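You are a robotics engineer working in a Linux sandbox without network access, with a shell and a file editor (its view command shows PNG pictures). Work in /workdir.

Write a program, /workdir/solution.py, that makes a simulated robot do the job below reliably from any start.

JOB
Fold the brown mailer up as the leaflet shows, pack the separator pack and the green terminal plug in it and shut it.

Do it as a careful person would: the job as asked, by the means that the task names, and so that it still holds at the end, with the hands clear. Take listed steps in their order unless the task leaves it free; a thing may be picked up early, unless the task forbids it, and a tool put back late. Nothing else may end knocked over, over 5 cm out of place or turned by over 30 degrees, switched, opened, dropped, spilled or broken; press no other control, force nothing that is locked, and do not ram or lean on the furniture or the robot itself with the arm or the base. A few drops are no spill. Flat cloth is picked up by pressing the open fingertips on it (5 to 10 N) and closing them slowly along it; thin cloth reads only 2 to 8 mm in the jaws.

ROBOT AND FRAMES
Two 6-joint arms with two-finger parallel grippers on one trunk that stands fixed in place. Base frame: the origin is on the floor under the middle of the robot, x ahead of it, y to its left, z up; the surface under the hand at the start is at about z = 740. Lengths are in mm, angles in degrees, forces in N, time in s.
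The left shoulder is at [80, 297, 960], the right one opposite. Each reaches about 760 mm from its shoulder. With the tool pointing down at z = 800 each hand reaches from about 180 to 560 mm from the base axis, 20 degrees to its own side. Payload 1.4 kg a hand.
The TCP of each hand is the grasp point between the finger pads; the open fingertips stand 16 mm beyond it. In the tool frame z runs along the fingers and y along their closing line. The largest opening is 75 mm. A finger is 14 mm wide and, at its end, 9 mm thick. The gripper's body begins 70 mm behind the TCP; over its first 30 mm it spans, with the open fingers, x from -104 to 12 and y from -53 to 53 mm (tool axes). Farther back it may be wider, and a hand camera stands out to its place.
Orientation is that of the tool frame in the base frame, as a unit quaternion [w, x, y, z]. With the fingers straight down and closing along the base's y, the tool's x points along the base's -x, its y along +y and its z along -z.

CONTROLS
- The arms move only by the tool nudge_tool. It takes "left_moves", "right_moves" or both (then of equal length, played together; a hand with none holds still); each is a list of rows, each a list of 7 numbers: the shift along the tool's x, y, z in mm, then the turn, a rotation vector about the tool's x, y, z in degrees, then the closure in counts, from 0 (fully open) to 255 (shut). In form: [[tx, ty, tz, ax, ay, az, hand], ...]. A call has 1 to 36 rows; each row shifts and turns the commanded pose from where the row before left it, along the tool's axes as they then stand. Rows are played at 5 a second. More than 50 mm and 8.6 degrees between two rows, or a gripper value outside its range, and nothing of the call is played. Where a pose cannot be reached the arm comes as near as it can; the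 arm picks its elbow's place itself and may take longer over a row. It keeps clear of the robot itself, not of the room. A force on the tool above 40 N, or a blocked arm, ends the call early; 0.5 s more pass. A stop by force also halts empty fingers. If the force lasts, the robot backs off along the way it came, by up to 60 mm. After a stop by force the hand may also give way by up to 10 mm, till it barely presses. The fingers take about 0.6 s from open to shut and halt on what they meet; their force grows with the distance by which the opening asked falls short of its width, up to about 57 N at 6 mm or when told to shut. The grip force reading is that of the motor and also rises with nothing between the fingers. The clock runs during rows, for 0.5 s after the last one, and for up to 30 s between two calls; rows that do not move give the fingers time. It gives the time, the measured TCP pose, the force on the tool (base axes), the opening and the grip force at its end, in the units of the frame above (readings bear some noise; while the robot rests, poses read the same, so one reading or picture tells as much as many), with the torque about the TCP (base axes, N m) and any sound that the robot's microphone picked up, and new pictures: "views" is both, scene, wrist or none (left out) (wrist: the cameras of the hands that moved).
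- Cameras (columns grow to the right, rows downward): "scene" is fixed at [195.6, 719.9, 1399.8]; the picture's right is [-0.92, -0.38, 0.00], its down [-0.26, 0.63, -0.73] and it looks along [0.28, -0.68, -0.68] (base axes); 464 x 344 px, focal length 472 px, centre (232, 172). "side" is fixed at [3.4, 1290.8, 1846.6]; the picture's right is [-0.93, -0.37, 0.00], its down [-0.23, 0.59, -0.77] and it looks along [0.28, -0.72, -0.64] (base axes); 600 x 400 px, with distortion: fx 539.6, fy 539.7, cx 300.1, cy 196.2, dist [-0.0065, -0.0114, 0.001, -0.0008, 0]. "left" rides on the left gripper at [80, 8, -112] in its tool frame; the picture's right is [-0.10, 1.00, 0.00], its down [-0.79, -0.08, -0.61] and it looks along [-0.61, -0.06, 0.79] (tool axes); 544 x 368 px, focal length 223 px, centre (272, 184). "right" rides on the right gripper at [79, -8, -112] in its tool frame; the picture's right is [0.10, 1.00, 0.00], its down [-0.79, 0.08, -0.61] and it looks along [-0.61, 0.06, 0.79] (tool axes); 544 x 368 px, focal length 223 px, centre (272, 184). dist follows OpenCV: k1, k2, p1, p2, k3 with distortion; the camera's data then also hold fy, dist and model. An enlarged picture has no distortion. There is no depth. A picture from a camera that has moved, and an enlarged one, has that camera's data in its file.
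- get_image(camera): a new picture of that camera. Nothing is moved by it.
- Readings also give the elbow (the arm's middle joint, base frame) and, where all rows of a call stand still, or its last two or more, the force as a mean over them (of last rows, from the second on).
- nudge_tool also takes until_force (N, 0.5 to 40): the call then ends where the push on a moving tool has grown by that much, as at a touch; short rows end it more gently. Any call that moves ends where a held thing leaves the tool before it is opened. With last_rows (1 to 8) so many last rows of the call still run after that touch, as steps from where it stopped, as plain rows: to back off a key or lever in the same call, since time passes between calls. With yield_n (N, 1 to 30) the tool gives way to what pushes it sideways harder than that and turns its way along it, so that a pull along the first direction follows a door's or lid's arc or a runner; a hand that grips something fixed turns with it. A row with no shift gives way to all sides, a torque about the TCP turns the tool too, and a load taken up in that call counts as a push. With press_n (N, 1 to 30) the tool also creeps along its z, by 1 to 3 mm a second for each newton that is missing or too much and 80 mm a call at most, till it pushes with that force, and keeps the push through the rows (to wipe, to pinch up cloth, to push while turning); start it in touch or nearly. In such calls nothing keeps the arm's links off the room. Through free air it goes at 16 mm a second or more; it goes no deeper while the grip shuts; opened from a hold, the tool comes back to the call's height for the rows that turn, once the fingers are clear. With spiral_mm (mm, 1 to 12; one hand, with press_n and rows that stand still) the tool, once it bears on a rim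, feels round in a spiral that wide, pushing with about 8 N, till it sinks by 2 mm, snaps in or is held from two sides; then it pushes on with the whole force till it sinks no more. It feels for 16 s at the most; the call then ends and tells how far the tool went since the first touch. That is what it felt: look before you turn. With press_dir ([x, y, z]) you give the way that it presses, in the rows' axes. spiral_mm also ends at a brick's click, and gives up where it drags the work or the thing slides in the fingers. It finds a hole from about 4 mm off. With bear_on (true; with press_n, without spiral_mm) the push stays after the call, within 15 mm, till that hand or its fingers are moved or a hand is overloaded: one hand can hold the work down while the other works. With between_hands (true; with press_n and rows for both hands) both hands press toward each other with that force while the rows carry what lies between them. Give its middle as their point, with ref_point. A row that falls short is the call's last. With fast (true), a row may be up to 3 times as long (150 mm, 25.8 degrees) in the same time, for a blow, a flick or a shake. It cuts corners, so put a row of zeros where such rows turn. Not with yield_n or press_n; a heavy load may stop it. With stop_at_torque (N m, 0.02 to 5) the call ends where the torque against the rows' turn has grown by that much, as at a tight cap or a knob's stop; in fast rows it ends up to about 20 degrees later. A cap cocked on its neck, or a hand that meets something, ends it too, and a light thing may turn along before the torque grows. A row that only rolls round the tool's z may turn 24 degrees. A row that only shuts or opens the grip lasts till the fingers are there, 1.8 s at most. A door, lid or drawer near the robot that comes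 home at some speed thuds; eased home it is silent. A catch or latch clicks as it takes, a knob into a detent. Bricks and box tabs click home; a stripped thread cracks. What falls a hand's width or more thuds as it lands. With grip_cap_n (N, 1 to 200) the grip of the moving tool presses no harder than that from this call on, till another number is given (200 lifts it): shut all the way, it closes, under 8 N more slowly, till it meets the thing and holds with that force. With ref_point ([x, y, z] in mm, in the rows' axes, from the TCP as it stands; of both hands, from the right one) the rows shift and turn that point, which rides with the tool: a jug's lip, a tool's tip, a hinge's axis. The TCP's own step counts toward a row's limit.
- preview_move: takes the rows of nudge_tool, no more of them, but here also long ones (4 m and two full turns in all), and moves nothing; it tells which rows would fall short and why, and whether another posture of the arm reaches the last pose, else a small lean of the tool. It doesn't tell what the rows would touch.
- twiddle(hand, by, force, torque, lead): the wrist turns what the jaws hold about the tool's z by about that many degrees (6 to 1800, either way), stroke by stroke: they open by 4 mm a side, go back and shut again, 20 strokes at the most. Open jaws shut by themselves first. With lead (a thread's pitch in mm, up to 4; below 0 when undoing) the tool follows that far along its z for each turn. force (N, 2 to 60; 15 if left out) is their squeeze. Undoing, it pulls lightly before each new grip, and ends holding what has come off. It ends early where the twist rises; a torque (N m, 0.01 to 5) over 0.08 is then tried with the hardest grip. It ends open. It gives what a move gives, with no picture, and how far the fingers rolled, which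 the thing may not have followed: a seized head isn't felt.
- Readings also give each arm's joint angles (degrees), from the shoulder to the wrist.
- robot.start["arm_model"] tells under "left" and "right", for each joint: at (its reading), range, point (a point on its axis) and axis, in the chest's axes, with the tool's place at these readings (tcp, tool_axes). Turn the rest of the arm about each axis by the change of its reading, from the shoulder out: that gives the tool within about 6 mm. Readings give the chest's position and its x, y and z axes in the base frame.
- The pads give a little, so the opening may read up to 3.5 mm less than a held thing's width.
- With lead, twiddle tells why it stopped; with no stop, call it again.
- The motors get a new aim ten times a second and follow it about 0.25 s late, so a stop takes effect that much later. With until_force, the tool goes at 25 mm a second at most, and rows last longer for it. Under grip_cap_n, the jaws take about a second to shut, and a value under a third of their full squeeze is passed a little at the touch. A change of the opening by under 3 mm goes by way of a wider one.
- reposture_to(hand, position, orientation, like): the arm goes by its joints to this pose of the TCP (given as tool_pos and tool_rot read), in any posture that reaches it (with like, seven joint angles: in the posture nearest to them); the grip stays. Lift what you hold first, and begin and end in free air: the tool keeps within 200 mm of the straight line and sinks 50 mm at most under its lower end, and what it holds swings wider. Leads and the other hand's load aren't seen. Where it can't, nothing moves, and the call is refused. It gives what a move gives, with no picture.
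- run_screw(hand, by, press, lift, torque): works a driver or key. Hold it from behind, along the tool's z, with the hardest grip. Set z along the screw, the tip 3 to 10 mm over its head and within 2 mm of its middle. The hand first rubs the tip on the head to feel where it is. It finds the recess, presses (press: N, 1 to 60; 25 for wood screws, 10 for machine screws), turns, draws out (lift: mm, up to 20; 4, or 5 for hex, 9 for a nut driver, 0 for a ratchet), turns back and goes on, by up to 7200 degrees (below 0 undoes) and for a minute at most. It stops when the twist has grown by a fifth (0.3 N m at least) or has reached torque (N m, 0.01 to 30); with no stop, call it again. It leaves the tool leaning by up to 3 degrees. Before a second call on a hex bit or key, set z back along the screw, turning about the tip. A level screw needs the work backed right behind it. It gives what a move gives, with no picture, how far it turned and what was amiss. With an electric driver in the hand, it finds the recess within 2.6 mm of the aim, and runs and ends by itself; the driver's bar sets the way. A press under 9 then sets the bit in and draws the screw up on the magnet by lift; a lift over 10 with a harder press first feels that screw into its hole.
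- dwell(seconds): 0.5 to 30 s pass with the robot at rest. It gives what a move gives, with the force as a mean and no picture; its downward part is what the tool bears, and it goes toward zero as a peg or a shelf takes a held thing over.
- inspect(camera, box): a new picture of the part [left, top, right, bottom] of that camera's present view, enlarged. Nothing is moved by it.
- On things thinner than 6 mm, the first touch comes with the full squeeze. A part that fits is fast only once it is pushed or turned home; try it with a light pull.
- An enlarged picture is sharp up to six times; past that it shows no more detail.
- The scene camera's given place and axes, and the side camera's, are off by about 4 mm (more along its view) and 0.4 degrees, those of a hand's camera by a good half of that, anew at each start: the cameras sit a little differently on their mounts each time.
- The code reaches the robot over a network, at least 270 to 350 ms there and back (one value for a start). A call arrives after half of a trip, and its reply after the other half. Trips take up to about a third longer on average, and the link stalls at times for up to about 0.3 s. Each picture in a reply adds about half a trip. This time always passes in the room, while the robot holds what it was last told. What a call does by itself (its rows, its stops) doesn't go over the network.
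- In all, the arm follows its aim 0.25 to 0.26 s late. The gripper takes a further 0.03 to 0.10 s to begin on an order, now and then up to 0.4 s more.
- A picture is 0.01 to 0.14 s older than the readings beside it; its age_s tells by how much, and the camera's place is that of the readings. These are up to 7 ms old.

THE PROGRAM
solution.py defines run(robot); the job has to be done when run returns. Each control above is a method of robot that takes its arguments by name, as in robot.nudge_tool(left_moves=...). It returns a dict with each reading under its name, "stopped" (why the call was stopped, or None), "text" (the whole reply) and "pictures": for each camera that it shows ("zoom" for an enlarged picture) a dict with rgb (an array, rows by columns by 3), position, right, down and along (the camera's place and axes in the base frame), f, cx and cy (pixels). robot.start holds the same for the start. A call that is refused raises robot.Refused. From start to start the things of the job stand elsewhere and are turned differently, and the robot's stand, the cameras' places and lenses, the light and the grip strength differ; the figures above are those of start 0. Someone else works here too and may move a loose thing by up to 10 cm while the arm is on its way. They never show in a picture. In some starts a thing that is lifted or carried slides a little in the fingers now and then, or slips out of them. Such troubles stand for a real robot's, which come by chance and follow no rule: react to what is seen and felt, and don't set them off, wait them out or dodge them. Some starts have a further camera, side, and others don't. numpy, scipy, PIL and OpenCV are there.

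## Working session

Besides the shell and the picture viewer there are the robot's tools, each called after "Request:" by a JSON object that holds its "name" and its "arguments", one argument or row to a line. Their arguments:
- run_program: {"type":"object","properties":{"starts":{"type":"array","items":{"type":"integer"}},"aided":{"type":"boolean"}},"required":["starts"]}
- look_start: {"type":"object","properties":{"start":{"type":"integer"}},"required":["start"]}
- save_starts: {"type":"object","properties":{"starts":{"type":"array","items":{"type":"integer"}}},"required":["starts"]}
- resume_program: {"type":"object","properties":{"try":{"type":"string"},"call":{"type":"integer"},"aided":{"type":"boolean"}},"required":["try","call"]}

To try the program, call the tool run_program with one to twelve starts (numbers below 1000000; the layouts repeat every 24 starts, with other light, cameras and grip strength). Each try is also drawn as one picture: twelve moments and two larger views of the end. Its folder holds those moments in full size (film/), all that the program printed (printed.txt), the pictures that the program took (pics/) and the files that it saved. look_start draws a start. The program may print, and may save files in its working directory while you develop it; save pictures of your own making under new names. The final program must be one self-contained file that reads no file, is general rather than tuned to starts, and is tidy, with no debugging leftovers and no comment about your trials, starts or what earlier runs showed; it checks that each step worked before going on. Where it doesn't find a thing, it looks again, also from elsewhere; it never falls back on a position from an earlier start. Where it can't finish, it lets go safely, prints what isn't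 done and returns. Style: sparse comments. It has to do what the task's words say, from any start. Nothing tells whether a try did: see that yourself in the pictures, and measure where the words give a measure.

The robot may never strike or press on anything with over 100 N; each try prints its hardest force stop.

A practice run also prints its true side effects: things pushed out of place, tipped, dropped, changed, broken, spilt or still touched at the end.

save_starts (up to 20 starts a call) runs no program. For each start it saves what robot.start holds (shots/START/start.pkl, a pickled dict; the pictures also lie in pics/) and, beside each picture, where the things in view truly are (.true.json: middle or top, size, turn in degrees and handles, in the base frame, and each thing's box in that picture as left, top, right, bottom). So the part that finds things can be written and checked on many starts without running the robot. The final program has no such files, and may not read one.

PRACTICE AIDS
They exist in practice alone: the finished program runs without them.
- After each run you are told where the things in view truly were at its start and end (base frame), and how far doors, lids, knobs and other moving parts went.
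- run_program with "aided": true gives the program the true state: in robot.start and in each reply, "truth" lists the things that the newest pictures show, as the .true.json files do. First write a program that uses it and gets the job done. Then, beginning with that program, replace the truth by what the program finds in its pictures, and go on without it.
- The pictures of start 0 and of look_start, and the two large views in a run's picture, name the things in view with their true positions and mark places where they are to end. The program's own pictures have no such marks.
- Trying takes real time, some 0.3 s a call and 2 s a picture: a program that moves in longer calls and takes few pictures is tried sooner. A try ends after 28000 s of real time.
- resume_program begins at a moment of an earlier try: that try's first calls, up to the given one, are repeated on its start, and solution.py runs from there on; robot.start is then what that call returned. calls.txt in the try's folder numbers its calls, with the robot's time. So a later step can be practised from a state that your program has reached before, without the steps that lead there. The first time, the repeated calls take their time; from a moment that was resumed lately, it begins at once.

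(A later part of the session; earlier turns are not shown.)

```bash
cd /workdir; cat src/d_skills.py; sed -n 1,215p src/e_job.py
```

```text
# ---------------------------------------------------------------- folding moves

def hinge_of(box, hand, name, along=0):
    """A frame on a flat flap's hinge, its x toward the free edge, and the flap's length."""
    panel = PANELS[name]
    x, y = np.abs(panel.hinge[0]), panel.hinge[1]
    frame = box.side(hand).sub(x, along) if x else box.side(hand).sub(along, y, panel.heading)
    return frame, np.abs(np.subtract(panel.outline, panel.hinge) @ [cos(panel.heading), sin(panel.heading)]).max()


def astride(hinge, length, camera, lean, width=75, rocked=-1.5, z=1, grip=OPEN, press=0, share=0.1):
    """An open hand over a flat flap: the far finger pins the card behind the hinge, the near one is at the edge."""
    tilt = ry(-rocked)
    p = hinge(length + 2.5 - 75, 0, z) + hinge.R @ tilt @ [width / 2, 0, 5.5 * sin(lean)]
    return Aim(p, hinge.tool(camera, lean, first=tilt), grip, -press * UP, (share - 0.5) * width * hinge.R @ tilt[:, 0])


def round_hinge(length, angle, preload=6, depth=12):
    """Where a fingertip pushes a flap to an angle: below its edge at first, then on its outer face."""
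    t = np.clip((angle - 80) / 50, 0, 1)
    edge = np.array([length * cos(angle) - preload, 0, max(length * sin(angle) - depth, 6)])
    face = np.array([(length - depth - 1) * cos(angle) + 4 * sin(angle), 0, (length - depth - 1) * sin(angle) + 4])
    return edge * (1 - t) + face * t


def between(start, end, step=9):
    return np.linspace(start, end, int(abs(end - start) / step) + 2)


def sweep(hinge, length, start, end, preload=6, width=0):
    return [Aim(hinge(*round_hinge(length, a, preload) - [width / 2, 0, 0])) for a in between(start, end)]


def edgewise(flap, x, y, heading, camera, out=0):
    """A hand that pinches a flap, its tips at a point of the flat outline; it comes from a heading, its camera to one side."""
    along, across = (flap.R @ [cos(a), sin(a), 0] for a in (heading, heading + 90 * camera))
    return Aim(flap(x, y, 0) + out * along, np.array([across, np.cross(-along, across), -along]).T)


def on_back_ear(box, hand, wall, slant, spot, out=0, ear=90):
    """The tips lie at a spot up the wall and out from it; with no slant the hand stands square to the wall."""
    flap = unfold(box.side(hand), {"back wall": wall, "right back ear": ear})["right back ear"]
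    return edgewise(flap, 83.4 + spot[1], HALF_DEPTH + spot[0], slant, -1, out)


def on_front_wall(box, wall, out=0, spot=(-51, 24)):
    return edgewise(unfold(box, {"front wall": wall})["front wall"], spot[0], -HALF_DEPTH - spot[1], 270, -1, out)


def on_lid(box, hand, angles, out=0, panel="lid", spot=(40, 203)):
    return edgewise(unfold(box.side(hand), angles)[panel], *spot, 45, -1, out)


def posed(angles, lid, tuck=0):
    """The angles with the lid at a tilt from upright, whatever the back wall's."""
    return {**angles, "lid": lid + 90 - angles["back wall"], "tuck flap": tuck}


def on_tuck(box, angles, off=0, lean=42):
    """The shut fingers' tip on the tuck's outer face."""
    flap = unfold(box, angles)["tuck flap"]
    slant = angles["back wall"] + angles["lid"] + angles["tuck flap"] - 180 - lean
    return Aim(flap(0, 218 + 33, -off - CARD / 2 - 5.5 * abs(sin(slant))), box.tool(270, lean), SHUT)


def tipped(box, angle):
    """The mailer rocked back on its back wall's hinge."""
    pivot, Q = np.array([0, HALF_DEPTH, 0]), rx(-angle)
    return Frame(box(*(pivot - Q @ pivot)), box.R @ Q)


def blend(a, b, t):
    return a.sub(*a.local(b.origin)[:2] * t, azimuth(b.R[:, 0] @ a.R) * t)

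# ---------------------------------------------------------------- the job

SURVEY = ((190, 0, 130, 270, 10, None), (140, 60, 80, 270, 30, None), (140, -10, 70, 270, 25, 0), (125, 20, 70, 240, 0, None),
          (130, 0, 70, 305, 0, None), (155, 30, 140, 0, 0, None), (130, -60, 80, 0, 25, None), (155, 60, 90, 22, 10, 0),
          (200, 110, 120, 315, 30, None))
FLAT_SPOT = WORLD.sub(344, 0, -90)
PASS_SPOT = WORLD.sub(385, -10, -135)
BEND_SPOT = WORLD.sub(355, 35, -45)
PACK_SPOT = WORLD.sub(395, 0, -90)
TUCK_SPOT = WORLD.sub(475, -80, -38)
WORK_SPOT = WORLD.sub(425, 0, -90)
EAR_SPOT = (21, 22)
NONE = np.zeros(3)


class Job:
    def __init__(self, robot):
        self.robot, self.arms = robot, Arms(robot)
        self.box, self.angles = None, {}

    def views(self, *hands):
        return [View(self.robot.get_image(camera=h)["pictures"][h], self.arms[h]) for h in hands]

    def look(self, *hands, scan={}, free=()):
        """Updates the mailer's pose; hinges in scan are sought over a range of angles, free ones near their last."""
        views = self.views(*hands)
        box, angles, *_ = track(views, self.box, self.angles, unsure=list(scan), reaches=(14, 8, 5))
        for name, (low, high) in scan.items():
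            angles[name] = max(between(low, high, 2.5), key=lambda a: evidence(views, Shape(box, {**angles, name: a}), name))
        self.box, self.angles, count, share = track(views, box, angles, [*scan, *free])
        return count, share

    def survey(self):
        pictures = self.robot.start["pictures"]
        views = [View(pictures["scene"])] + [View(pictures[h], self.arms[h]) for h in HANDS]
        stand = WORLD.sub(350, np.clip(find_blank(views)[0].origin[1], -60, 80), -90)
        views = []
        for x, y, z, *attitude in SURVEY:
            self.arms.move({h: [Aim(stand.side(h)(x, y, z), stand.side(h).tool(*attitude), OPEN)] for h in HANDS},
                           step=35, turn=7, swing=True, wait=2)
            views += self.views(*HANDS)
        self.box, seen = calibrate(self.arms, views, find_blank(views)[0])
        return seen

    def aside(self, *hands, out=200):
        sides = {h: FLAT_SPOT.side(h) for h in hands}
        self.arms.move({h: [Aim(s(out, 10, 125), s.tool(310, 20), force=NONE)] for h, s in sides.items()}, step=35, swing=True)
        for hand in self.arms.adrift & set(hands):
            self.arms.anchor(hand)

    def find_flat(self, *hands):
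        views = self.views(*hands)
        box, _, count, share = track(views, self.box, self.angles, reaches=(30, 20, 12, 6, 4, 3), spread=40)
        if count < 60 or share < 0.7:
            self.aside(*HANDS)
            views = self.views(*HANDS)
            box, _, count, share = track(views, find_blank(views)[0], self.angles, reaches=(14, 8, 5, 3))
        self.box = box
        return count, share

    def slide(self, goal):
        arms, used = self.arms, None
        for _ in range(20):
            off = goal.local(self.box.origin)
            if abs(off[0]) < 14 and abs(off[1]) < 7 and abs(azimuth(self.box.R[:, 0] @ goal.R)) < 4:
                return
            shove, hand = plan_shove(self.box, goal)
            if hand != used:
                self.aside(OTHER[hand], out=320)
            used, start = hand, shove.place + 11 * shove.out

            def at(place, z, force=NONE):
                p = self.box(place.real, place.imag, z)
                return Aim(p, reaching(hand, p), SHUT, force)
            arms.go(hand, at(start, 70), step=35, swing=True, wait=2)
            before = self.box
            self.find_flat(hand)
            if np.linalg.norm(self.box.origin - before.origin) > 20 or arms[hand].aim.p[2] > TABLE + 80:
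                continue
            arms.go(hand, at(start, 8), wait=1)
            arms.settle(hand, tries=1)
            path = shove.shifts + shove.turns * shove.place
            arms.go(hand, at(start, -1, -1.5 * UP), *[at(p, -1, -1.5 * UP) for p in path], step=10, wait=2)
            lag = path[-1] - complex(*self.box.local(arms[hand].pose()[0])[:2])
            if 3 < abs(lag) < 45:
                arms.go(hand, at(path[-1] + 0.9 * lag, -1, -1.5 * UP), step=8, wait=2)
            self.note(hand[0], np.round(shove.place), np.round(path[-1]), self.box.local(arms[hand].pose()[0]), arms[hand].force @ self.box.R)
            back = complex(*self.box.local(arms[hand].pose()[0])[:2]) + 4 * shove.out * shove.turns[-1]
            arms.go(hand, at(back, 8), at(back, 110), wait=2)
            self.box = self.box.sub(shove.shifts[-1].real, shove.shifts[-1].imag, np.degrees(np.angle(shove.turns[-1])))
            self.find_flat(hand)
        raise Trouble("the blank could not be slid into place")

    def pry(self, hand, name, along, camera, lean):
        """Pinches a flat flap's edge and rocks the hand until the crease keeps the edge off the table."""
        arms = self.arms
        for attempt in range(14):
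            def over(*args, **options):
                return astride(*hinge_of(self.box, hand, name, along + (0, 5, -5)[attempt % 3]), camera, lean, *args, **options)
            arms.go(hand, over(z=40), swing=not attempt, wait=2, grip_cap_n=200)
            self.look(hand, scan={name: (0, 40)})
            if self.enough(name, attempt):
                return
            rocked, share = -1.5, (0.5, 0.4, 0.6)[attempt % 3]
            try:
                arms.go(hand, over(z=15), over(z=9), over(z=5), step=15, wait=1)
                arms.settle(hand, tries=1)
                arms.go(hand, over(press=20, share=share), wait=1)
                arms.go(hand, over(70, grip=SHUT, press=20, share=share), wait=4, grip_cap_n=13)
                width = arms[hand].width
                if width > hinge_of(self.box, hand, name)[1]:
                    rocked = 30
                    arms.go(hand, *[over(width - 0.07 * a, a, grip=SHUT, press=18) for a in between(0, rocked, 6)])
                self.note(width)
            except Stopped as e:
                self.note(e)
                rocked = min(rocked, 15)
            arms.go(hand, *[over(75, rocked, press=6)] * 2, over(75, rocked, z=25), grip_cap_n=200)
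        raise Trouble(f"the {name} could not be lifted")

    def hold(self, hand, out, along, attitude, width=60, press=15):
        side = self.box.side(hand)
        self.arms.go(hand, Aim(side(out, along, 90), side.tool(*attitude), gap(width)), swing=True)
        self.arms.go(hand, *[Aim(side(out, along, z)) for z in (18, 11, 6)], Aim(side(out, along, 3), force=-press * UP), wait=1)

    def rise(self, hand, height=70):
        self.arms.go(hand, Aim(self.arms[hand].aim.p + 5 * UP, force=NONE), Aim(self.arms[hand].aim.p + height * UP))

    def crease(self, hand, name, along, angle):
        """Bends a pried side flap with one fingertip."""
        arms, (hinge, length) = self.arms, hinge_of(self.box, hand, name, along)
        arms.go(hand, Aim(hinge(length + 14, 0, 80), hinge.tool(270, 30, 0), SHUT), *[Aim(hinge(length + 14, 0, z)) for z in (16, 5)], wait=1)
        arms.go(hand, *sweep(hinge, length, 10, 10), step=8, wait=1)
        arms.go(hand, *sweep(hinge, length, 10, angle), wait=4)
        back = sweep(hinge, length, angle - 4, 0.55 * angle, 0)
        arms.go(hand, *back, Aim(back[-1].p + 35 * hinge.R[:, 0]), Aim(hinge(length, 10, 100), hinge.tool(270, 15, 0), OPEN), wait=1)
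        self.look(hand, scan={name: (0, 120)})

    def grip_back_ear(self, hand, slant, spot):
        def on(out):
            wall = self.angles.get("back wall", 0)
            return on_back_ear(self.box, hand, wall, slant - out / 5, spot, out, min(self.angles[hand + " back ear"], 90))
        self.arms.go(hand, on(85)._replace(grip=gap(36)), swing=True, wait=2)
        self.look(hand, free=[hand + " back ear", "back wall"])
        self.arms.go(hand, on(25), on(0), step=15, wait=1)
        self.arms.settle(hand)
        self.arms.go(hand, Aim(grip=SHUT), wait=3)

    def tip_back(self):
        """Creases the back wall by an ear and lays it flat again, which lifts the base and the front wall."""
        arms, start = self.arms, self.box

        def on(wall, slant=33, box=PASS_SPOT):
            return on_back_ear(box, "right", wall, slant, EAR_SPOT)
        self.grip_back_ear("right", 3, EAR_SPOT)
        arms.go("right", *[on(0, 3, blend(start, PASS_SPOT, t)) for t in np.linspace(0, 1, 12)], wait=1)
        arms.go("right", Aim(grip=gap(16)), Aim(), on(0), wait=1)
        arms.settle("right")
        arms.go("right", Aim(grip=SHUT), wait=3)
        self.note("regripped")
        arms.go("right", *[on(a)._replace(force=-3 * UP) for a in between(0, 90, 6)], wait=1)
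        self.note("stroke")
        arms.dwell(20)
        arms.go("right", *map(on, between(84, 0, 6)), Aim(force=NONE), wait=1)
        self.box, self.angles["back wall"] = PASS_SPOT, 47
        self.note("tipped")

    def raise_front(self):
        arms, start, tilt = self.arms, self.box, self.angles["back wall"]
        up = tipped(start, tilt)
        arms.go("left", on_front_wall(up, 0, 75)._replace(grip=gap(65)), swing=True, wait=1)
        self.note("before")
        arms.go("left", on_front_wall(up, 0), step=15, wait=1)
        arms.go("left", Aim(grip=SHUT), wait=3)
        self.note("gripped")
        arms.go("right", Aim(grip=gap(36)), wait=1)
        arms.go("right", on_back_ear(start, "right", 0, 10, EAR_SPOT, 90))
        self.aside("right", out=260)
        arms.go("left", *[on_front_wall(tipped(blend(start, BEND_SPOT, t / 2), tilt * (1 - t)), 90 * t) for t in np.linspace(0, 1, 10)],
                *[on_front_wall(blend(start, BEND_SPOT, t), 90) for t in np.linspace(0.5, 1, 6)], wait=1)
        arms.go("left", Aim(force=-6 * UP), wait=2)
        self.box, self.angles["front wall"] = BEND_SPOT, 90
        self.box = BEND_SPOT.sub(0, BEND_SPOT.local(arms["left"].pose()[0])[1] + HALF_DEPTH + 1)
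        self.watch("right")
        self.look("right", free=["back wall", "front wall"])
        spot = self.box.local(arms["left"].pose()[0])[::2]
        self.note("upright", spot)
        arms.go("left", *[on_front_wall(self.box, a, 0, spot)._replace(force=-3 * UP) for a in between(90, 148, 6)], wait=1)
        self.note("over")
        arms.dwell(30)
        arms.dwell(10)
        arms.go("left", *[on_front_wall(self.box, a, 0, spot) for a in between(140, 90, 6)], Aim(force=-12 * UP), wait=1)
        self.look("right", scan={"back wall": (15, 55)}, free=["front wall"])

    def watch(self, hand):
        side = self.box.side(hand)
        self.arms.go(hand, Aim(side(190, -70, 130), side.tool(290, 25), OPEN, NONE), step=35, swing=True, wait=2)

    def turn_front_ear(self, hand, attitude=(255, 50, 345)):
        arms, side = self.arms, self.box.side(hand)
        corner = side.sub(83.4, -HALF_DEPTH - 35 * cos(self.angles["front wall"]))

        def behind(a, z=32, off=6):
            return Aim(corner(39 * cos(a) + off * sin(a), 39 * sin(a) - off * cos(a), z))
        arms.go(hand, behind(0, 90, 18)._replace(R=side.tool(*attitude), grip=SHUT), swing=True)
        arms.go(hand, behind(0, off=18), wait=1)
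        arms.go(hand, *map(behind, between(0, 155)), wait=8)
        self.note("over")
        arms.go(hand, *map(behind, between(150, 105)), behind(100, 50), behind(90, 75), Aim(side(190, -70, 110), side.tool(290, 25), OPEN), wait=1)
        self.look(hand, scan={hand + " front ear": (0, 120)}, free=["front wall"])

    def raise_back(self):
        arms, spot = self.arms, (22, 24)
        self.hold("right", 122, 0, (255, 40, 345), 0, 6)
```

```bash
cd /workdir; sed -n 215,440p src/e_job.py; cat dev.py
```

```text
        self.hold("right", 122, 0, (255, 40, 345), 0, 6)
        arms.go("left", Aim(force=NONE), Aim(grip=gap(24)), wait=1)
        arms.go("left", on_front_wall(self.box, 90, 90))
        self.look("left", scan={"back wall": (15, 55)}, free=["front wall"])
        self.grip_back_ear("left", 48, spot)
        self.rise("right")
        self.aside("right", out=260)
        start, wall = self.box, self.angles["back wall"]
        arms.go("left", *[on_back_ear(blend(start, WORK_SPOT, t), "left", wall + (86 - wall) * t, 48, spot) for t in np.linspace(0, 1, 12)], wait=1)
        arms.go("left", on_back_ear(WORK_SPOT, "left", 88, 48, spot, ear=88)._replace(force=-12 * UP), wait=1)
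        self.box = WORK_SPOT
        self.angles.update({"back wall": 88, "left back ear": 88})
        self.watch("right")
        self.look("right", free=["back wall", "lid", "right back ear", "front wall", "right front ear"])

    def roll_side(self, hand):
        """Lifts the side with one finger, then straddles it: the inner finger rolls the inner wall down."""
        arms, side = self.arms, self.box.side(hand)

        def finger(x, z, width, tilt, lean=45):
            return Aim(side(x, lean - 17, z) + side.R @ ry(tilt)[:, 0] * width / 2, side.tool(270, lean, first=ry(tilt)), gap(width))

        def pushing(outer, inner, width, tilt, depth):
            x, _, z = round_hinge(58.2, outer + inner, 6, depth)
            return finger(HALF_WIDTH + 65 * cos(outer) + x, max(65 * sin(outer) + z, 7), width, tilt)
        arms.go(hand, finger(225, 80, 0, 35), swing=True)
        arms.go(hand, finger(225, 18, 0, 35), finger(225, 7, 0, 35), wait=1)
        arms.go(hand, *[pushing(*a) for a in ((0, 22, 0, 35, 20), (0, 40, 0, 35, 20), (10, 40, 0, 35, 20), (22, 40, 0, 35, 20), (35, 40, 0, 30, 20),
                                               (50, 40, 0, 25, 20), (65, 42, 10, 25, 20), (80, 45, 35, 25, 20), (90, 50, 54, 25, 18))], step=10)
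        self.note("up")
        arms.go(hand, pushing(90, 65, 54, 25, 16), pushing(90, 90, 52, 22, 14), finger(44, 48, 44, 14, 50), finger(47, 37, 41, 4, 55),
                finger(48, 33, 40, 0, 57), step=10, wait=1, slippery=True)
        self.note("over")
        arms.settle(hand, tries=2)
        arms.go(hand, finger(59.5, 30, 30, -4, 57), finger(72.5, 27, 20, -9, 57), finger(80, 24, 13, -9, 57), step=8, wait=3, slippery=True)
        self.note("narrow")
        low, high = finger(81, 16, 13, -9, 57), finger(80, 24, 13, -9, 57)
        arms.heard = ""
        for attempt in range(6):
            pressed = low._replace(force=-(20 + attempt) * UP, at=low.R @ [10, 0, -88])
            arms.go(hand, low._replace(grip=SHUT), step=4, wait=4, slippery=True, grip_cap_n=6 + 2 * attempt)
            self.note("squeezed")
            arms.go(hand, pressed._replace(grip=SHUT), *[pressed._replace(grip=gap(w)) for w in (12, 12, 14, 14)], wait=1, slippery=True)
            self.note("pressed")
            arms.go(hand, low, high, slippery=True, grip_cap_n=200)
            if "click" in arms.heard:
                break
        else:
            raise Trouble(f"the tabs of the {hand} wall did not click home")
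        arms.go(hand, finger(72, 32, 24, -4, 55), step=8, wait=2, slippery=True)
        self.angles.update({f"{hand} {name}": 90 for name in ("outer wall", "wall top", "inner wall", "front ear", "back ear")})

    def straddle(self, hand, z, width, lean=45):
        side = self.box.side(hand)
        return Aim(side(83.3, lean - 25, z), side.tool(270, lean), gap(width), NONE, NONE)

    def clamp_side(self, hand):
        self.arms.go(hand, self.straddle(hand, 30, 24), wait=1)
        self.arms.go(hand, Aim(grip=SHUT), wait=3)
        self.arms.go(hand, Aim(force=-13 * UP), wait=1)

    def leave_back_ear(self):
        self.arms.go("left", Aim(force=NONE), Aim(grip=gap(24)), wait=1)
        self.arms.go("left", on_back_ear(self.box, "left", 88, 40, (22, 24), 85))
        self.watch("left")
        self.look("left", free=["back wall", "lid", "left back ear", "front wall"])

    def carry(self, hand, goal):
        """Slides the mailer to a spot with the hand that holds it."""
        start, (p, R) = self.box, self.arms[hand].pose()
        aim = self.arms[hand].aim
        spot = np.r_[start.local(p)[:2], aim.p[2] - TABLE]
        frames = [blend(start, goal, t) for t in np.linspace(0, 1, 8)[1:]]
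        self.arms.go(hand, *[Aim(f(*spot), f.R @ start.R.T @ aim.R, force=-2 * UP) for f in frames], wait=1)
        self.arms.settle(hand)
        self.box = goal

    def leave_side(self, hand):
        self.arms.go(hand, Aim(force=NONE), Aim(grip=gap(24)), wait=1, slippery=True)
        self.arms.go(hand, self.straddle(hand, 95, 24))

    def clamp_lid(self, hand):
        """Pinches the lid from above, across the tuck's crease."""
        arms = self.arms
        arms.go(hand, on_lid(self.box, hand, self.angles, spot=(108, 236))._replace(grip=gap(50)), swing=True, wait=2)
        self.look(*HANDS, free=["back wall", "lid", "tuck flap"])
        arms.go(hand, *[on_lid(self.box, hand, self.angles, spot=spot) for spot in ((100, 236), (60, 226), (40, 203))], step=15, wait=1)
        arms.settle(hand)
        arms.go(hand, Aim(grip=SHUT), wait=3)
        arms.go(hand, Aim(force=-5 * UP), wait=1)
        self.note("clamped")

    def leave_lid(self, hand):
        self.arms.go(hand, Aim(grip=gap(40), force=NONE), wait=2)
        self.arms.go(hand, *[on_lid(self.box, hand, self.angles, spot=spot) for spot in ((60, 228), (108, 238))])

    def fold_wing(self, hand):
        arms, side, name = self.arms, self.box.side(hand), hand + " lid wing"

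        def behind(a, up=0, off=6):
            t = min(a / 100, 1)
            wing = unfold(side, {**self.angles, "right lid wing": a})["right lid wing"]
            return Aim(wing(77.8 + 39, 178 + up, -off), side.tool(270, 22 + 20 * t, 345 - 60 * t), SHUT)
        for attempt in range(3):
            start = max(self.angles.get(name, 0) - 15, 0)
            arms.go(hand, behind(start, 50, 20), swing=True)
            arms.go(hand, behind(start, off=20), wait=1)
            arms.go(hand, *map(behind, between(start, 174 + 5 * attempt)), wait=1)
            arms.insist(hand, 6)
            arms.dwell(5 + 10 * attempt)
            self.note("over")
            arms.go(hand, *map(behind, between(165, 70)), behind(60, off=20), wait=1)
            self.watch_lid(hand)
            self.look(hand, scan={name: (0, 120)}, free=["lid"])
            if self.angles[name] > 87:
                return
        raise Trouble(f"the {name} did not stay folded")

    def watch_lid(self, hand):
        side = self.box.side(hand)
        self.arms.go(hand, Aim(side(170, -50, 190), side.tool(300, 45), OPEN, NONE), step=35, swing=True, wait=2)

    def watch_front(self):
        self.arms.go("right", Aim(self.box(90, -185, 165), self.box.tool(295, 45), OPEN, NONE), step=35, swing=True, wait=2)

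    def bend_tuck(self):
        """Turns the mailer by its lid, then creases the tuck and draws the lid half down by it."""
        arms = self.arms
        self.carry("left", TUCK_SPOT)
        arms.go("left", Aim(grip=gap(24)), wait=2)
        self.watch_front()
        self.look("right", free=["back wall", "lid", "tuck flap"])

        def on(lid, tuck, press=0, out=0):
            return on_lid(self.box, "left", posed(self.angles, lid, tuck), out, "tuck flap", (30, 242))._replace(force=-press * UP)
        lid = self.lid_tilt()
        arms.go("left", on(lid, 0), wait=1)
        arms.settle("left")
        arms.go("left", Aim(grip=SHUT), wait=3)
        most = next((a for a in range(102, 70, -3) if arms.reaches("left", on(lid, a + 1, 7))), 70)
        arms.go("left", *[on(lid, a, 6) for a in between(0, most, 6)], wait=1)
        arms.dwell(15)
        self.note("turned", most)
        most = next((a for a in range(56, 35, -3) if arms.reaches("left", on(a + 1, 40, 2))), 35)
        arms.go("left", *[on(lid, a, 3) for a in between(80, 55, 6)], *[on(a, 55 - 15 * a / most, max(4 - a / 10, 1)) for a in between(lid, most, 5)], wait=1)
        arms.dwell(15)
        self.note("lowered", most)
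        arms.go("left", on(most - 12, 47), on(25, 53), Aim(), Aim(grip=gap(44)), step=12, wait=2)
        arms.go("left", on(25, 53, out=75))
        self.angles = posed(self.angles, 25, 53)
        self.note("free")

    def lid_tilt(self):
        return self.angles["lid"] + self.angles["back wall"] - 90

    def tuck_tip(self):
        return self.box.local(unfold(self.box, self.angles)["tuck flap"](0, 272, 0))

    def look_at_lid(self):
        self.arms.go("left", Aim(self.box(-130, 0, 225), self.box.tool(180, 40), OPEN, NONE), swing=True, wait=2)
        self.watch_front()
        self.look(*HANDS, scan={"lid": (0, 100), "tuck flap": (30, 100)}, free=["back wall"])

    def steer(self, lid, tuck):
        """Moves the fingertip on the tuck by as much as the seen angles are off the wanted ones."""
        arms, wanted = self.arms, posed(self.angles, lid, tuck)
        shift = on_tuck(self.box, wanted).p - on_tuck(self.box, self.angles).p
        arms.go("right", Aim(arms["right"].pose()[0] + shift, force=None), step=5, wait=1)
        for hand in HANDS:
            arms.insist(hand)
        self.angles = wanted
        self.look("right", scan={name: (wanted[name] - 15, wanted[name] + 15) for name in ("lid", "tuck flap")})
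        self.note(lid, tuck, self.tuck_tip(), arms["left"].aim.force @ self.box.R, arms["right"].aim.force @ self.box.R)

    def tuck_in(self):
        """One fingertip backs the mailer; the other bends the tuck and steers it in behind the front wall."""
        arms = self.arms
        arms.go("left", Aim(self.box(-70, 100, 150), self.box.tool(180, 42, 150), SHUT), Aim(self.box(4, 82, 50)), wait=1)
        arms.go("left", Aim(self.box(4, 58, 48)), step=6, wait=1)
        arms.settle("left")
        self.look(*HANDS, free=["back wall", "lid", "tuck flap"])
        arms.go("right", on_tuck(self.box, self.angles, 35), on_tuck(self.box, self.angles, 5), wait=1)
        arms.settle("right")
        arms.go("right", on_tuck(self.box, self.angles), wait=1)
        lid = max(self.lid_tilt() + 2, 44)
        self.steer(lid, self.angles["tuck flap"] + 10)
        self.steer(lid, 88)
        for _ in range(4):
            self.steer(lid + 2, 110)
            if self.tuck_tip()[1] > -47:
                self.steer(62, 109)
                self.steer(72, 101)
                break
        arms.move({"right": [on_tuck(self.box, self.angles, 12), Aim(self.box(0, -80, 120))], "left": [Aim(force=NONE)]}, step=6, wait=2)
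        arms.go("left", Aim(self.box(-10, 85, 60)), Aim(self.box(-90, 90, 170)))

    def shut(self):
        arms = self.arms
        arms.go("left", Aim(self.box(-140, -50, 215)))
        for _ in range(6):
            self.look_at_lid()
            if self.lid_tilt() > 87:
                return
            if self.lid_tilt() < 66:
                self.tuck_in()
                continue
            arms.go("right", Aim(self.box(0, -33, 130), self.box.tool(270, 35), SHUT), Aim(self.box(0, -33, 100)))
            arms.go("right", Aim(self.box(0, -33, 58)), step=6, wait=1)
            arms.insist("right", 7)
            self.rise("right")
        raise Trouble("the lid would not stay shut")

    def enough(self, name, attempt):
        return self.angles[name] > 8

    def note(self, *a):
        pass
import sys,pickle,glob,numpy as np
np.set_printoptions(precision=1,suppress=True,linewidth=220)
G={}
for f in sorted(glob.glob('/workdir/src/*.py')): exec(compile(open(f).read(),f,'exec'),globals())
def truth(r): return {t['name'].replace('brown mailer ',''):t for t in r.get('truth',[])}
def short(n): return ''.join(w[0] for w in n.split())
def angles(r):
    T=truth(r); m=T.get('brown mailer',{})
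    return str((m.get('centre'),m.get('yaw'),m.get('tilt'))).replace('.0','')+' '+' '.join(f"{short(n)}={t['now']:.0f}" for n,t in sorted(T.items()) if 'now' in t and abs(t['now'])>1.5 and not(n.split()[-1] in('ear','wall','top') and n!='back wall' and n!='front wall' and abs(t['now']-90)<3.5))
def tframe(r): m=truth(r)['brown mailer']; return Frame([*m['centre'][:2],740],rz(m['yaw']))
def oldcal(A):
    for h in HANDS:
        x=pickle.load(open(f'/workdir/cal22_{h}.pkl','rb')); e=np.array([x[:6],x[12:18],x[24:30]]); e[0,0]-=e[2,0]*np.radians(20); A[h].recalibrate(e,x[6:12])
def sync(A,h,up=0):
    p,R=A[h].measured; p=p+[0,0,up]; q=Rotation.from_matrix(R).as_quat()
    A.take(A.robot.reposture_to(hand=h,position=list(map(float,p-R@TIP)),orientation=list(map(float,np.roll(q,1))),like=list(A.reply[h+'_joint angles'])))
    A[h].resync(); A[h].command=(p,R)
def show(A,h,F,tag=''):
    p,R=A[h].pose(); a=A[h].aim
    print(tag,h[0],'p',F.local(p),'e',(p-a.p)@F.R,'dR',unrot(R@a.R.T)@F.R,'F',A[h].force@F.R,'w',A[h].width,angles(A.reply))
def proj(pic,P):
    d=np.asarray(P,float)-pic['position']; z=d@pic['along']
    return np.stack([d@pic['right']/z*pic['f']+pic['cx'],d@pic['down']/z*pic['f']+pic['cy']],-1)
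def zoom(A,P,r,cam='scene',tag='',start=22):
    pic=pickle.load(open(f'/workdir/shots/{start}/start.pkl','rb'))['pictures'][cam]
    c=proj(pic,P); k=r*pic['f']/((np.array(P)-pic['position'])@pic['along']); H,W=pic['rgb'].shape[:2]
    kx=k*W/H; x=np.clip(c[0],kx,W-kx); y=np.clip(c[1],k,H-k)
    r=A.robot.inspect(camera=cam,box=[int(max(0,x-kx)),int(max(0,y-k)),int(min(W,x+kx)),int(min(H,y+k))])
    print('  Z',tag,angles(r)); return r
class Counting:
    def __init__(s,r): s._r=r; s.n=0; s.t=0; s.last={}; s.start=r.start; s.Refused=r.Refused
    def __getattr__(s,k):
        f=getattr(s._r,k)
        def g(**a): s.n+=1; return f(**a)
        return g
def heights(r): return ' '.join(f"{short(n)}:{t['handles'][0][2]-741:.0f}" for n,t in sorted(truth(r).items()) if 'handles' in t)
def begin(robot,ups=(0,0)):
    robot=Counting(robot); A=Arms(robot); oldcal(A)
    for h,u in zip(HANDS,ups): sync(A,h,u)
    return robot,A
def see(A,cam='scene'):
    r=A.robot.get_image(camera=cam); return r
class Map:
    def __init__(s,B,r): s.T=tframe(r); s.B=B
    def __call__(s,r):
        F=tframe(r); return Frame(s.B(*s.T.local(F.origin)),s.B.R@s.T.R.T@F.R)
import os,time
class Logging(Counting):
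    def __getattr__(s,k):
        f=getattr(s._r,k)
        def g(**a):
            s.n+=1; r=f(**a)
            if 'truth' in r: s.last=r
            if 'time_s' in r: s.t=r['time_s']
            for l in r.get('text','').splitlines():
                if any(w in l.lower() for w in ('sound','heard','click','thud')): print('   SOUND',s.n,l[:100])
            return r
        return g
def est(J): return ' '.join(f"{short(n)}={a:.0f}" for n,a in sorted(J.angles.items()) if abs(a)>1.5)
class Dev(Job):
    M=None; saved=0
    def views(s,*hands):
        V=[]; s.raw=[]; s.T={}
        for h in hands:
            r=s.robot.get_image(camera=h); V.append(View(r['pictures'][h],s.arms[h])); s.T.update(truth(r))
            s.raw.append((r['pictures'][h],V[-1].camera.origin,V[-1].camera.R))
        return V
    def look(s,*hands,**k):
        before=(s.box.origin,s.box.R,dict(s.angles)); out=Job.look(s,*hands,**k); r={'truth':list(s.T.values())}; e=''
        if s.M and 'brown mailer' in s.T: F=s.M(r); e=f"err{F.local(s.box.origin)[:2]} {wrap(azimuth(s.box.R[:,0])-azimuth(F.R[:,0])):.1f}"
        s.saved+=1; pickle.dump((s.raw,before,k,(s.box.origin,s.box.R,dict(s.angles)),s.T),open(f'look{s.saved:03d}.pkl','wb'))
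        print(f'L{s.saved}',''.join(h[0] for h in hands),out and f'{out[0]} {out[1]:.2f}',e,'|',' '.join(f"{short(n)}={s.angles.get(n,0):.0f}" for n in [*k.get('scan',()),*k.get('free',())]),'|',angles(r)); return out
    def find_flat(s,*hands):
        b=s.box; out=Job.find_flat(s,*hands); r={'truth':list(s.T.values())}; e=''
        if s.M and 'brown mailer' in s.T: F=s.M(r); e=f"err{F.local(s.box.origin)[:2]} {wrap(azimuth(s.box.R[:,0])-azimuth(F.R[:,0])):.1f}"
        print('F',out[0],f'{out[1]:.2f}',e,'pred',s.box.local(b.origin)[:2],f'{azimuth(b.R[:,0]@s.box.R):.0f}','at',s.box.origin[:2],f'{azimuth(s.box.R[:,0]):.0f}'); return out
    cam=None
    def note(s,*a):
        if s.cam: s.robot.get_image(camera=s.cam)
        print('  ',*a,angles(s.robot.last),'w',*[round(s.arms[h].width,1) for h in HANDS],*([f"e{h[0]}{(s.arms[h].pose()[0]-s.arms[h].aim.p)@s.box.R} F{s.arms[h].force@s.box.R}" for h in HANDS if s.arms[h].aim.p[2]<TABLE+100 or s.arms[h].aim.grip>100] if s.cam else []))
    def mark(s,name):
        st={k:v for k,v in s.__dict__.items() if k not in('robot','arms','raw','T') and (not callable(v) or isinstance(v,(Frame,Map)))}
        pickle.dump((plain(st),plain({h:s.arms[h].__dict__ for h in HANDS}),s.robot.n),open(f'mark_{name}.pkl','wb')); print('MARK',name,'call',s.robot.n,'t',getattr(s.robot,'t',0))
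    def restore(s,run,name):
        st,arms,n=pickle.load(open(f'/workdir/runs/{run}/mark_{name}.pkl','rb')); s.__dict__.update(unplain(st)); s.robot.n=n
        for h in HANDS:
            s.arms[h].__dict__.update(unplain(arms[h]))
            if h+'_tool_pos' in s.robot.start: s.arms[h].read(s.robot.start)
def plain(x):
    if isinstance(x,Frame): return ('F!',x.origin,x.R)
    if isinstance(x,Aim): return ('A!',tuple(x))
    if isinstance(x,Map): return ('M!',plain(x.T),plain(x.B))
    if isinstance(x,dict): return {k:plain(v) for k,v in x.items()}
    return x
def unplain(x):
    if isinstance(x,dict): return {k:unplain(v) for k,v in x.items()}
    if isinstance(x,tuple) and len(x) and isinstance(x[0],str):
        if x[0]=='F!': return Frame(*x[1:])
        if x[0]=='A!': return Aim(*x[1])
        if x[0]=='M!': m=Map.__new__(Map); m.T,m.B=unplain(x[1]),unplain(x[2]); return m
    return x
def devjob(robot):
    J=Dev(Logging(robot)); J.robot.last=robot.start; return J

def guard(J,*stages):
    import traceback
    try:
        for f in stages: f(J)
    except (Trouble,J.robot.Refused) as e:
        print('TROUBLE',str(e)[:300],[f'{f.name}:{f.lineno}' for f in traceback.extract_tb(e.__traceback__)[1:] if f.name not in('play','move','go','g')],'call',J.robot.n,angles(J.robot.last))
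    except Exception as e:
        print('BUG',repr(e)[:300],[f'{f.name}:{f.lineno}' for f in traceback.extract_tb(e.__traceback__)[1:]])
exec(open('/workdir/steps.py').read())
def retruth(J):
    "after a resume: take the state from the truth"
    r=J.robot.get_image(camera='scene'); T=truth(r)
    for h in HANDS: T.update(truth(J.robot.get_image(camera=h)))
    r={'truth':list(T.values())}; J.box=J.M(r); J.angles.update({n:t['now'] for n,t in T.items() if 'now' in t}); print('START',angles(r))
```

```bash
cd /workdir; cat tools/dry.py; cat tools/ov.py; cat tools/mont.py; cat /tmp/it.py; nproc; free -g
```

```text
exec(open('/workdir/tools/clear.py').read())
class Dry:
    """kinematic stand-in: follows commands exactly; reports bar / hand-hand / table closeness"""
    class Refused(Exception): pass
    def __init__(s,start=22,verbose=True):
        s.start=pickle.load(open(f'/workdir/shots/{start}/start.pkl','rb')); s.state={}; s.t=0; s.verbose=verbose; s.hook=None; s.n=0; s.min_width=0; s.table=False
        for h in HANDS: a=Arm(h,s.start); s.state[h]=[a.measured[0]-a.measured[1]@TIP,a.measured[1],0]
    def reply(s):
        r={'stopped':None,'text':'heard: click','pictures':{},'time_s':s.t}
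        for h,(p,R,g) in s.state.items():
            r[h+'_tool_pos']=p; r[h+'_tool_rot']=np.roll(Rotation.from_matrix(R).as_quat(),1); r[h+'_grip_width']=max(75*(1-g/255),s.min_width); r[h+'_force']=[0,0,0]; r[h+'_joint angles']=[0]*7
        return r
    def preview_move(s,**k): s.t+=.35; return {'text':''}
    def reposture_to(s,**k): return s.reply()
    def dwell(s,seconds): s.t+=seconds; return s.reply()
    def nudge_tool(s,**k):
        n=max(len(k.get(h+'_moves',[])) for h in HANDS); s.t+=n*.2+.85; bad={}; s.n+=1
        for i in range(n):
            for h in HANDS:
                if h+'_moves' in k:
                    r=k[h+'_moves'][i]; p,R,_=s.state[h]; s.state[h]=[p+R@r[:3],R@rot(r[3:6]),r[6]]
            if i%3==0 or i==n-1:
                aims={h:Aim(p+R@TIP,R,g) for h,(p,R,g) in s.state.items()}; C={h:cloud(h,a) for h,a in aims.items()}
                for h,(X,L) in C.items():
                    low=X[:,2]<872
                    if low.any() and X[low,0].min()<180: bad[h[0]+'BAR']=min(bad.get(h[0]+'BAR',999),X[low,0].min())
                    nt=~np.char.startswith(L,'f0')
                    if X[nt,2].min()<748 and s.table: bad[h[0]+'table']=min(bad.get(h[0]+'table',999),X[nt,2].min()-740)
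                    m=inverse(h,aims[h].p,aims[h].R)[1]
                    if m<8: bad[h[0]+'margin']=min(bad.get(h[0]+'margin',99),m)
                    if s.hook: s.hook(h,X,L,bad)
                if np.linalg.norm(aims['left'].p-aims['right'].p)<330:
                    g=HM.gap((C['left'][0][::3],C['left'][1][::3]),(C['right'][0][::3],C['right'][1][::3]))
                    if g[0]<30: key=f'gap {g[1]}-{g[2]}'; bad[key]=min(bad.get(key,99),g[0])
        if bad and s.verbose:
            import traceback; st=[f'{f.name}:{f.lineno}' for f in traceback.extract_stack()[:-1] if f.name not in('play','move','go','g','<module>')]
            print('DRY',st[-2:],{k:round(v) for k,v in bad.items()})
        return s.reply()
exec(open('/workdir/steps.py').read())
class DryJob(Job):
    def look(s,*h,scan={},free=()):
        if 'tuck flap' in scan: return 200,.9
        for n,(lo,hi) in scan.items(): s.angles[n]=s.angles.get(n,-5)+10 if hi<50 else 52 if hi<70 else 42 if 'inner' in n else 80 if n=='front wall' else 92
        return 200,.9
    def find_flat(s,*h): return 200,.9
    def mark(s,n): print('MARK',n,round(s.robot.t))
def dryjob(B):
    D=Dry(22); J=DryJob(D); J.box=B; return J

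def touches(J,lim=3,skip=()):
    def hook(h,X,L,bad):
        import traceback
        if any(f.name in skip for f in traceback.extract_stack()): return
        Fs=unfold(J.box,J.angles); near=np.linalg.norm(X-J.box.origin,axis=1)<330; X,L=X[near][::2],L[near][::2]
        for n,p in PANELS.items():
            if Fs[n].R[2,2]<.97 and len(X):
                d=panel_dist(X,Fs[n],p.outline); i=np.argmin(d)
                if d[i]<lim: bad[f'{h[0]}:{L[i][:4]}-{short(n)}']=d[i]
    J.robot.hook=hook

def dryrun(B,angles,*stages,setup=None):
    global JOINT_STIFFNESS
    import io,contextlib
    K=JOINT_STIFFNESS.copy()
    for ff in (1,0):
        JOINT_STIFFNESS=K*(1 if ff else 1e6); J=dryjob(B); J.angles=dict(angles); J.robot.verbose=False; J.aside(*HANDS)
        if setup: setup(J)
        J.robot.verbose=True; out=io.StringIO()
        if not ff: touches(J,skip=('tip_back','raise_front','bend_tuck','shut'))
        with contextlib.redirect_stdout(out):
            try:
                for f in stages: f(J)
            except Trouble as e:
                import traceback; print('TROUBLE',e,[f'{f.name}:{f.lineno}' for f in traceback.extract_tb(e.__traceback__)[1:] if f.name not in('play','move','go','g')])
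        last=None
        for l in out.getvalue().splitlines():
            if l.startswith('DRY'):
                d=eval(l[l.index('{'):]); d={k:v for k,v in d.items() if ('BAR' in k or 'margin' in k)==bool(ff) and not ':f0' in k and (not k.startswith('gap') or v<22)}
                if d and d!=last: print(l[:l.index('{')],d)
                last=d
            elif not ff or 'TROUBLE' in l: print(l)
    JOINT_STIFFNESS=K
# overlay of saved looks: ov.py run n n n ...
exec(open('/workdir/dev.py').read())
def load(run,n):
    raw,before,k,after,T=pickle.load(open(glob.glob(f'/workdir/runs/{run}*/look{int(n):03d}.pkl')[0],'rb')); V=[]
    for pic,o,R in raw: v=View(pic); v.camera=v.nominal=Frame(o,R); v.rgb=pic['rgb']; V.append(v)
    return V,(Frame(*before[:2]),before[2]),k,(Frame(*after[:2]),after[2]),T
def overlay(v,box,ang,sc=1.4,tag=''):
    im=cv2.resize(v.rgb,None,fx=sc,fy=sc,interpolation=cv2.INTER_CUBIC); sh=Shape(box,ang)
    n,px,nr,ol=sh.edges(v); m=match(v,sh,3); ok=set(m[0][np.abs(misfit(v,sh,m))<1.4])
    for i,p,o in zip(n,px,ol): cv2.circle(im,tuple(((p+.5)*sc).astype(int)),1,((0,120,255),(0,200,0),(255,255,0))[o] if i in ok else (255,0,0),-1)
    cv2.putText(im,str(tag),(5,20),0,.7,(255,0,0),2); return im
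def grid(ims,cols=2):
    while len(ims)%cols: ims.append(ims[0]*0)
    cv2.imwrite('/workdir/view/a.png',np.vstack([np.hstack(ims[i:i+cols]) for i in range(0,len(ims),cols)])[...,::-1])
def relook(run,n,M=None,shift=(0,0,0),**kw):
    V,b,k,a,T=load(run,n); J=Job.__new__(Job); J.box,J.angles=b[0].sub(*shift),b[1]; J.views=lambda *h:V; k={**k,**kw}; out=J.look(**k); e=''; r={'truth':list(T.values())}
    if M and 'brown mailer' in T: F=M(r); e=f"err{F.local(J.box.origin)[:2]} {wrap(azimuth(J.box.R[:,0])-azimuth(F.R[:,0])):.1f}"
    print(n,out[0],f'{out[1]:.2f}',e,' '.join(f"{short(n)}={J.angles.get(n,0):.1f}/{T.get(n,{}).get('now','?')}" for n in [*k.get('scan',()),*k.get('free',())])); return V,J
def mapof(run): return unplain(pickle.load(open(glob.glob(f'/workdir/runs/{run}*/mark_*.pkl')[0],'rb'))[0])['M']
if __name__=='__main__' and len(sys.argv)>2:
    ims=[]
    for n in sys.argv[2:]:
        V,b,k,a,T=load(sys.argv[1],n); track(V,*a); ims+=[overlay(v,*a,tag=n) for v in V]
    grid(ims)
import sys,glob,numpy as np,cv2
from PIL import Image
# mont.py out cols scale files...
out,cols,sc=sys.argv[1],int(sys.argv[2]),float(sys.argv[3]); fs=sys.argv[4:]
W,H=int(464*sc),int(344*sc); ims=[]
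for f in fs:
    im=np.array(Image.open(f).convert('RGB').resize((W,H),Image.LANCZOS))
    cv2.putText(im,f.split('/')[-1][:-4],(4,14),0,0.5,(255,0,0),1); ims.append(im)
while len(ims)%cols: ims.append(ims[0]*0)
Image.fromarray(np.vstack([np.hstack(ims[i:i+cols]) for i in range(0,len(ims),cols)])).save(out)
import pickle,json,glob,numpy as np
for s in range(24):
    T={}
    for f in glob.glob(f'/workdir/shots/{s}/**/*.true.json',recursive=True):
        d=json.load(open(f)); 
        for t in (d if isinstance(d,list) else d.get('things',[])): T[t['name']]=t
    o=f'{s:2d} '
    m=T.get('brown mailer',{}); o+=f"{str(m.get('centre',[0,0])[:2]):16s}{m.get('yaw'):7.0f} "
    for n,F in (('separator pack',(60,300)),('green terminal plug',(60,-300))):
        t=T.get(n)
        if not t: o+='  -- '; continue
        c=np.array(t['centre']); d=c[:2]-F; az=np.degrees(np.arctan2(d[1],d[0]))
        o+=f" | {c[0]:4.0f} {c[1]:5.0f} {c[2]:4.0f} r{np.hypot(*d):4.0f} yaw{t['yaw']:5.0f} rel{(t['yaw']-az+90)%180-90:4.0f}"
    print(o)
print(T['separator pack'],T['green terminal plug'])
2
               total        used        free      shared  buff/cache   available
Mem:               3           0           3           0           0           3
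Swap:              0           0           0
```

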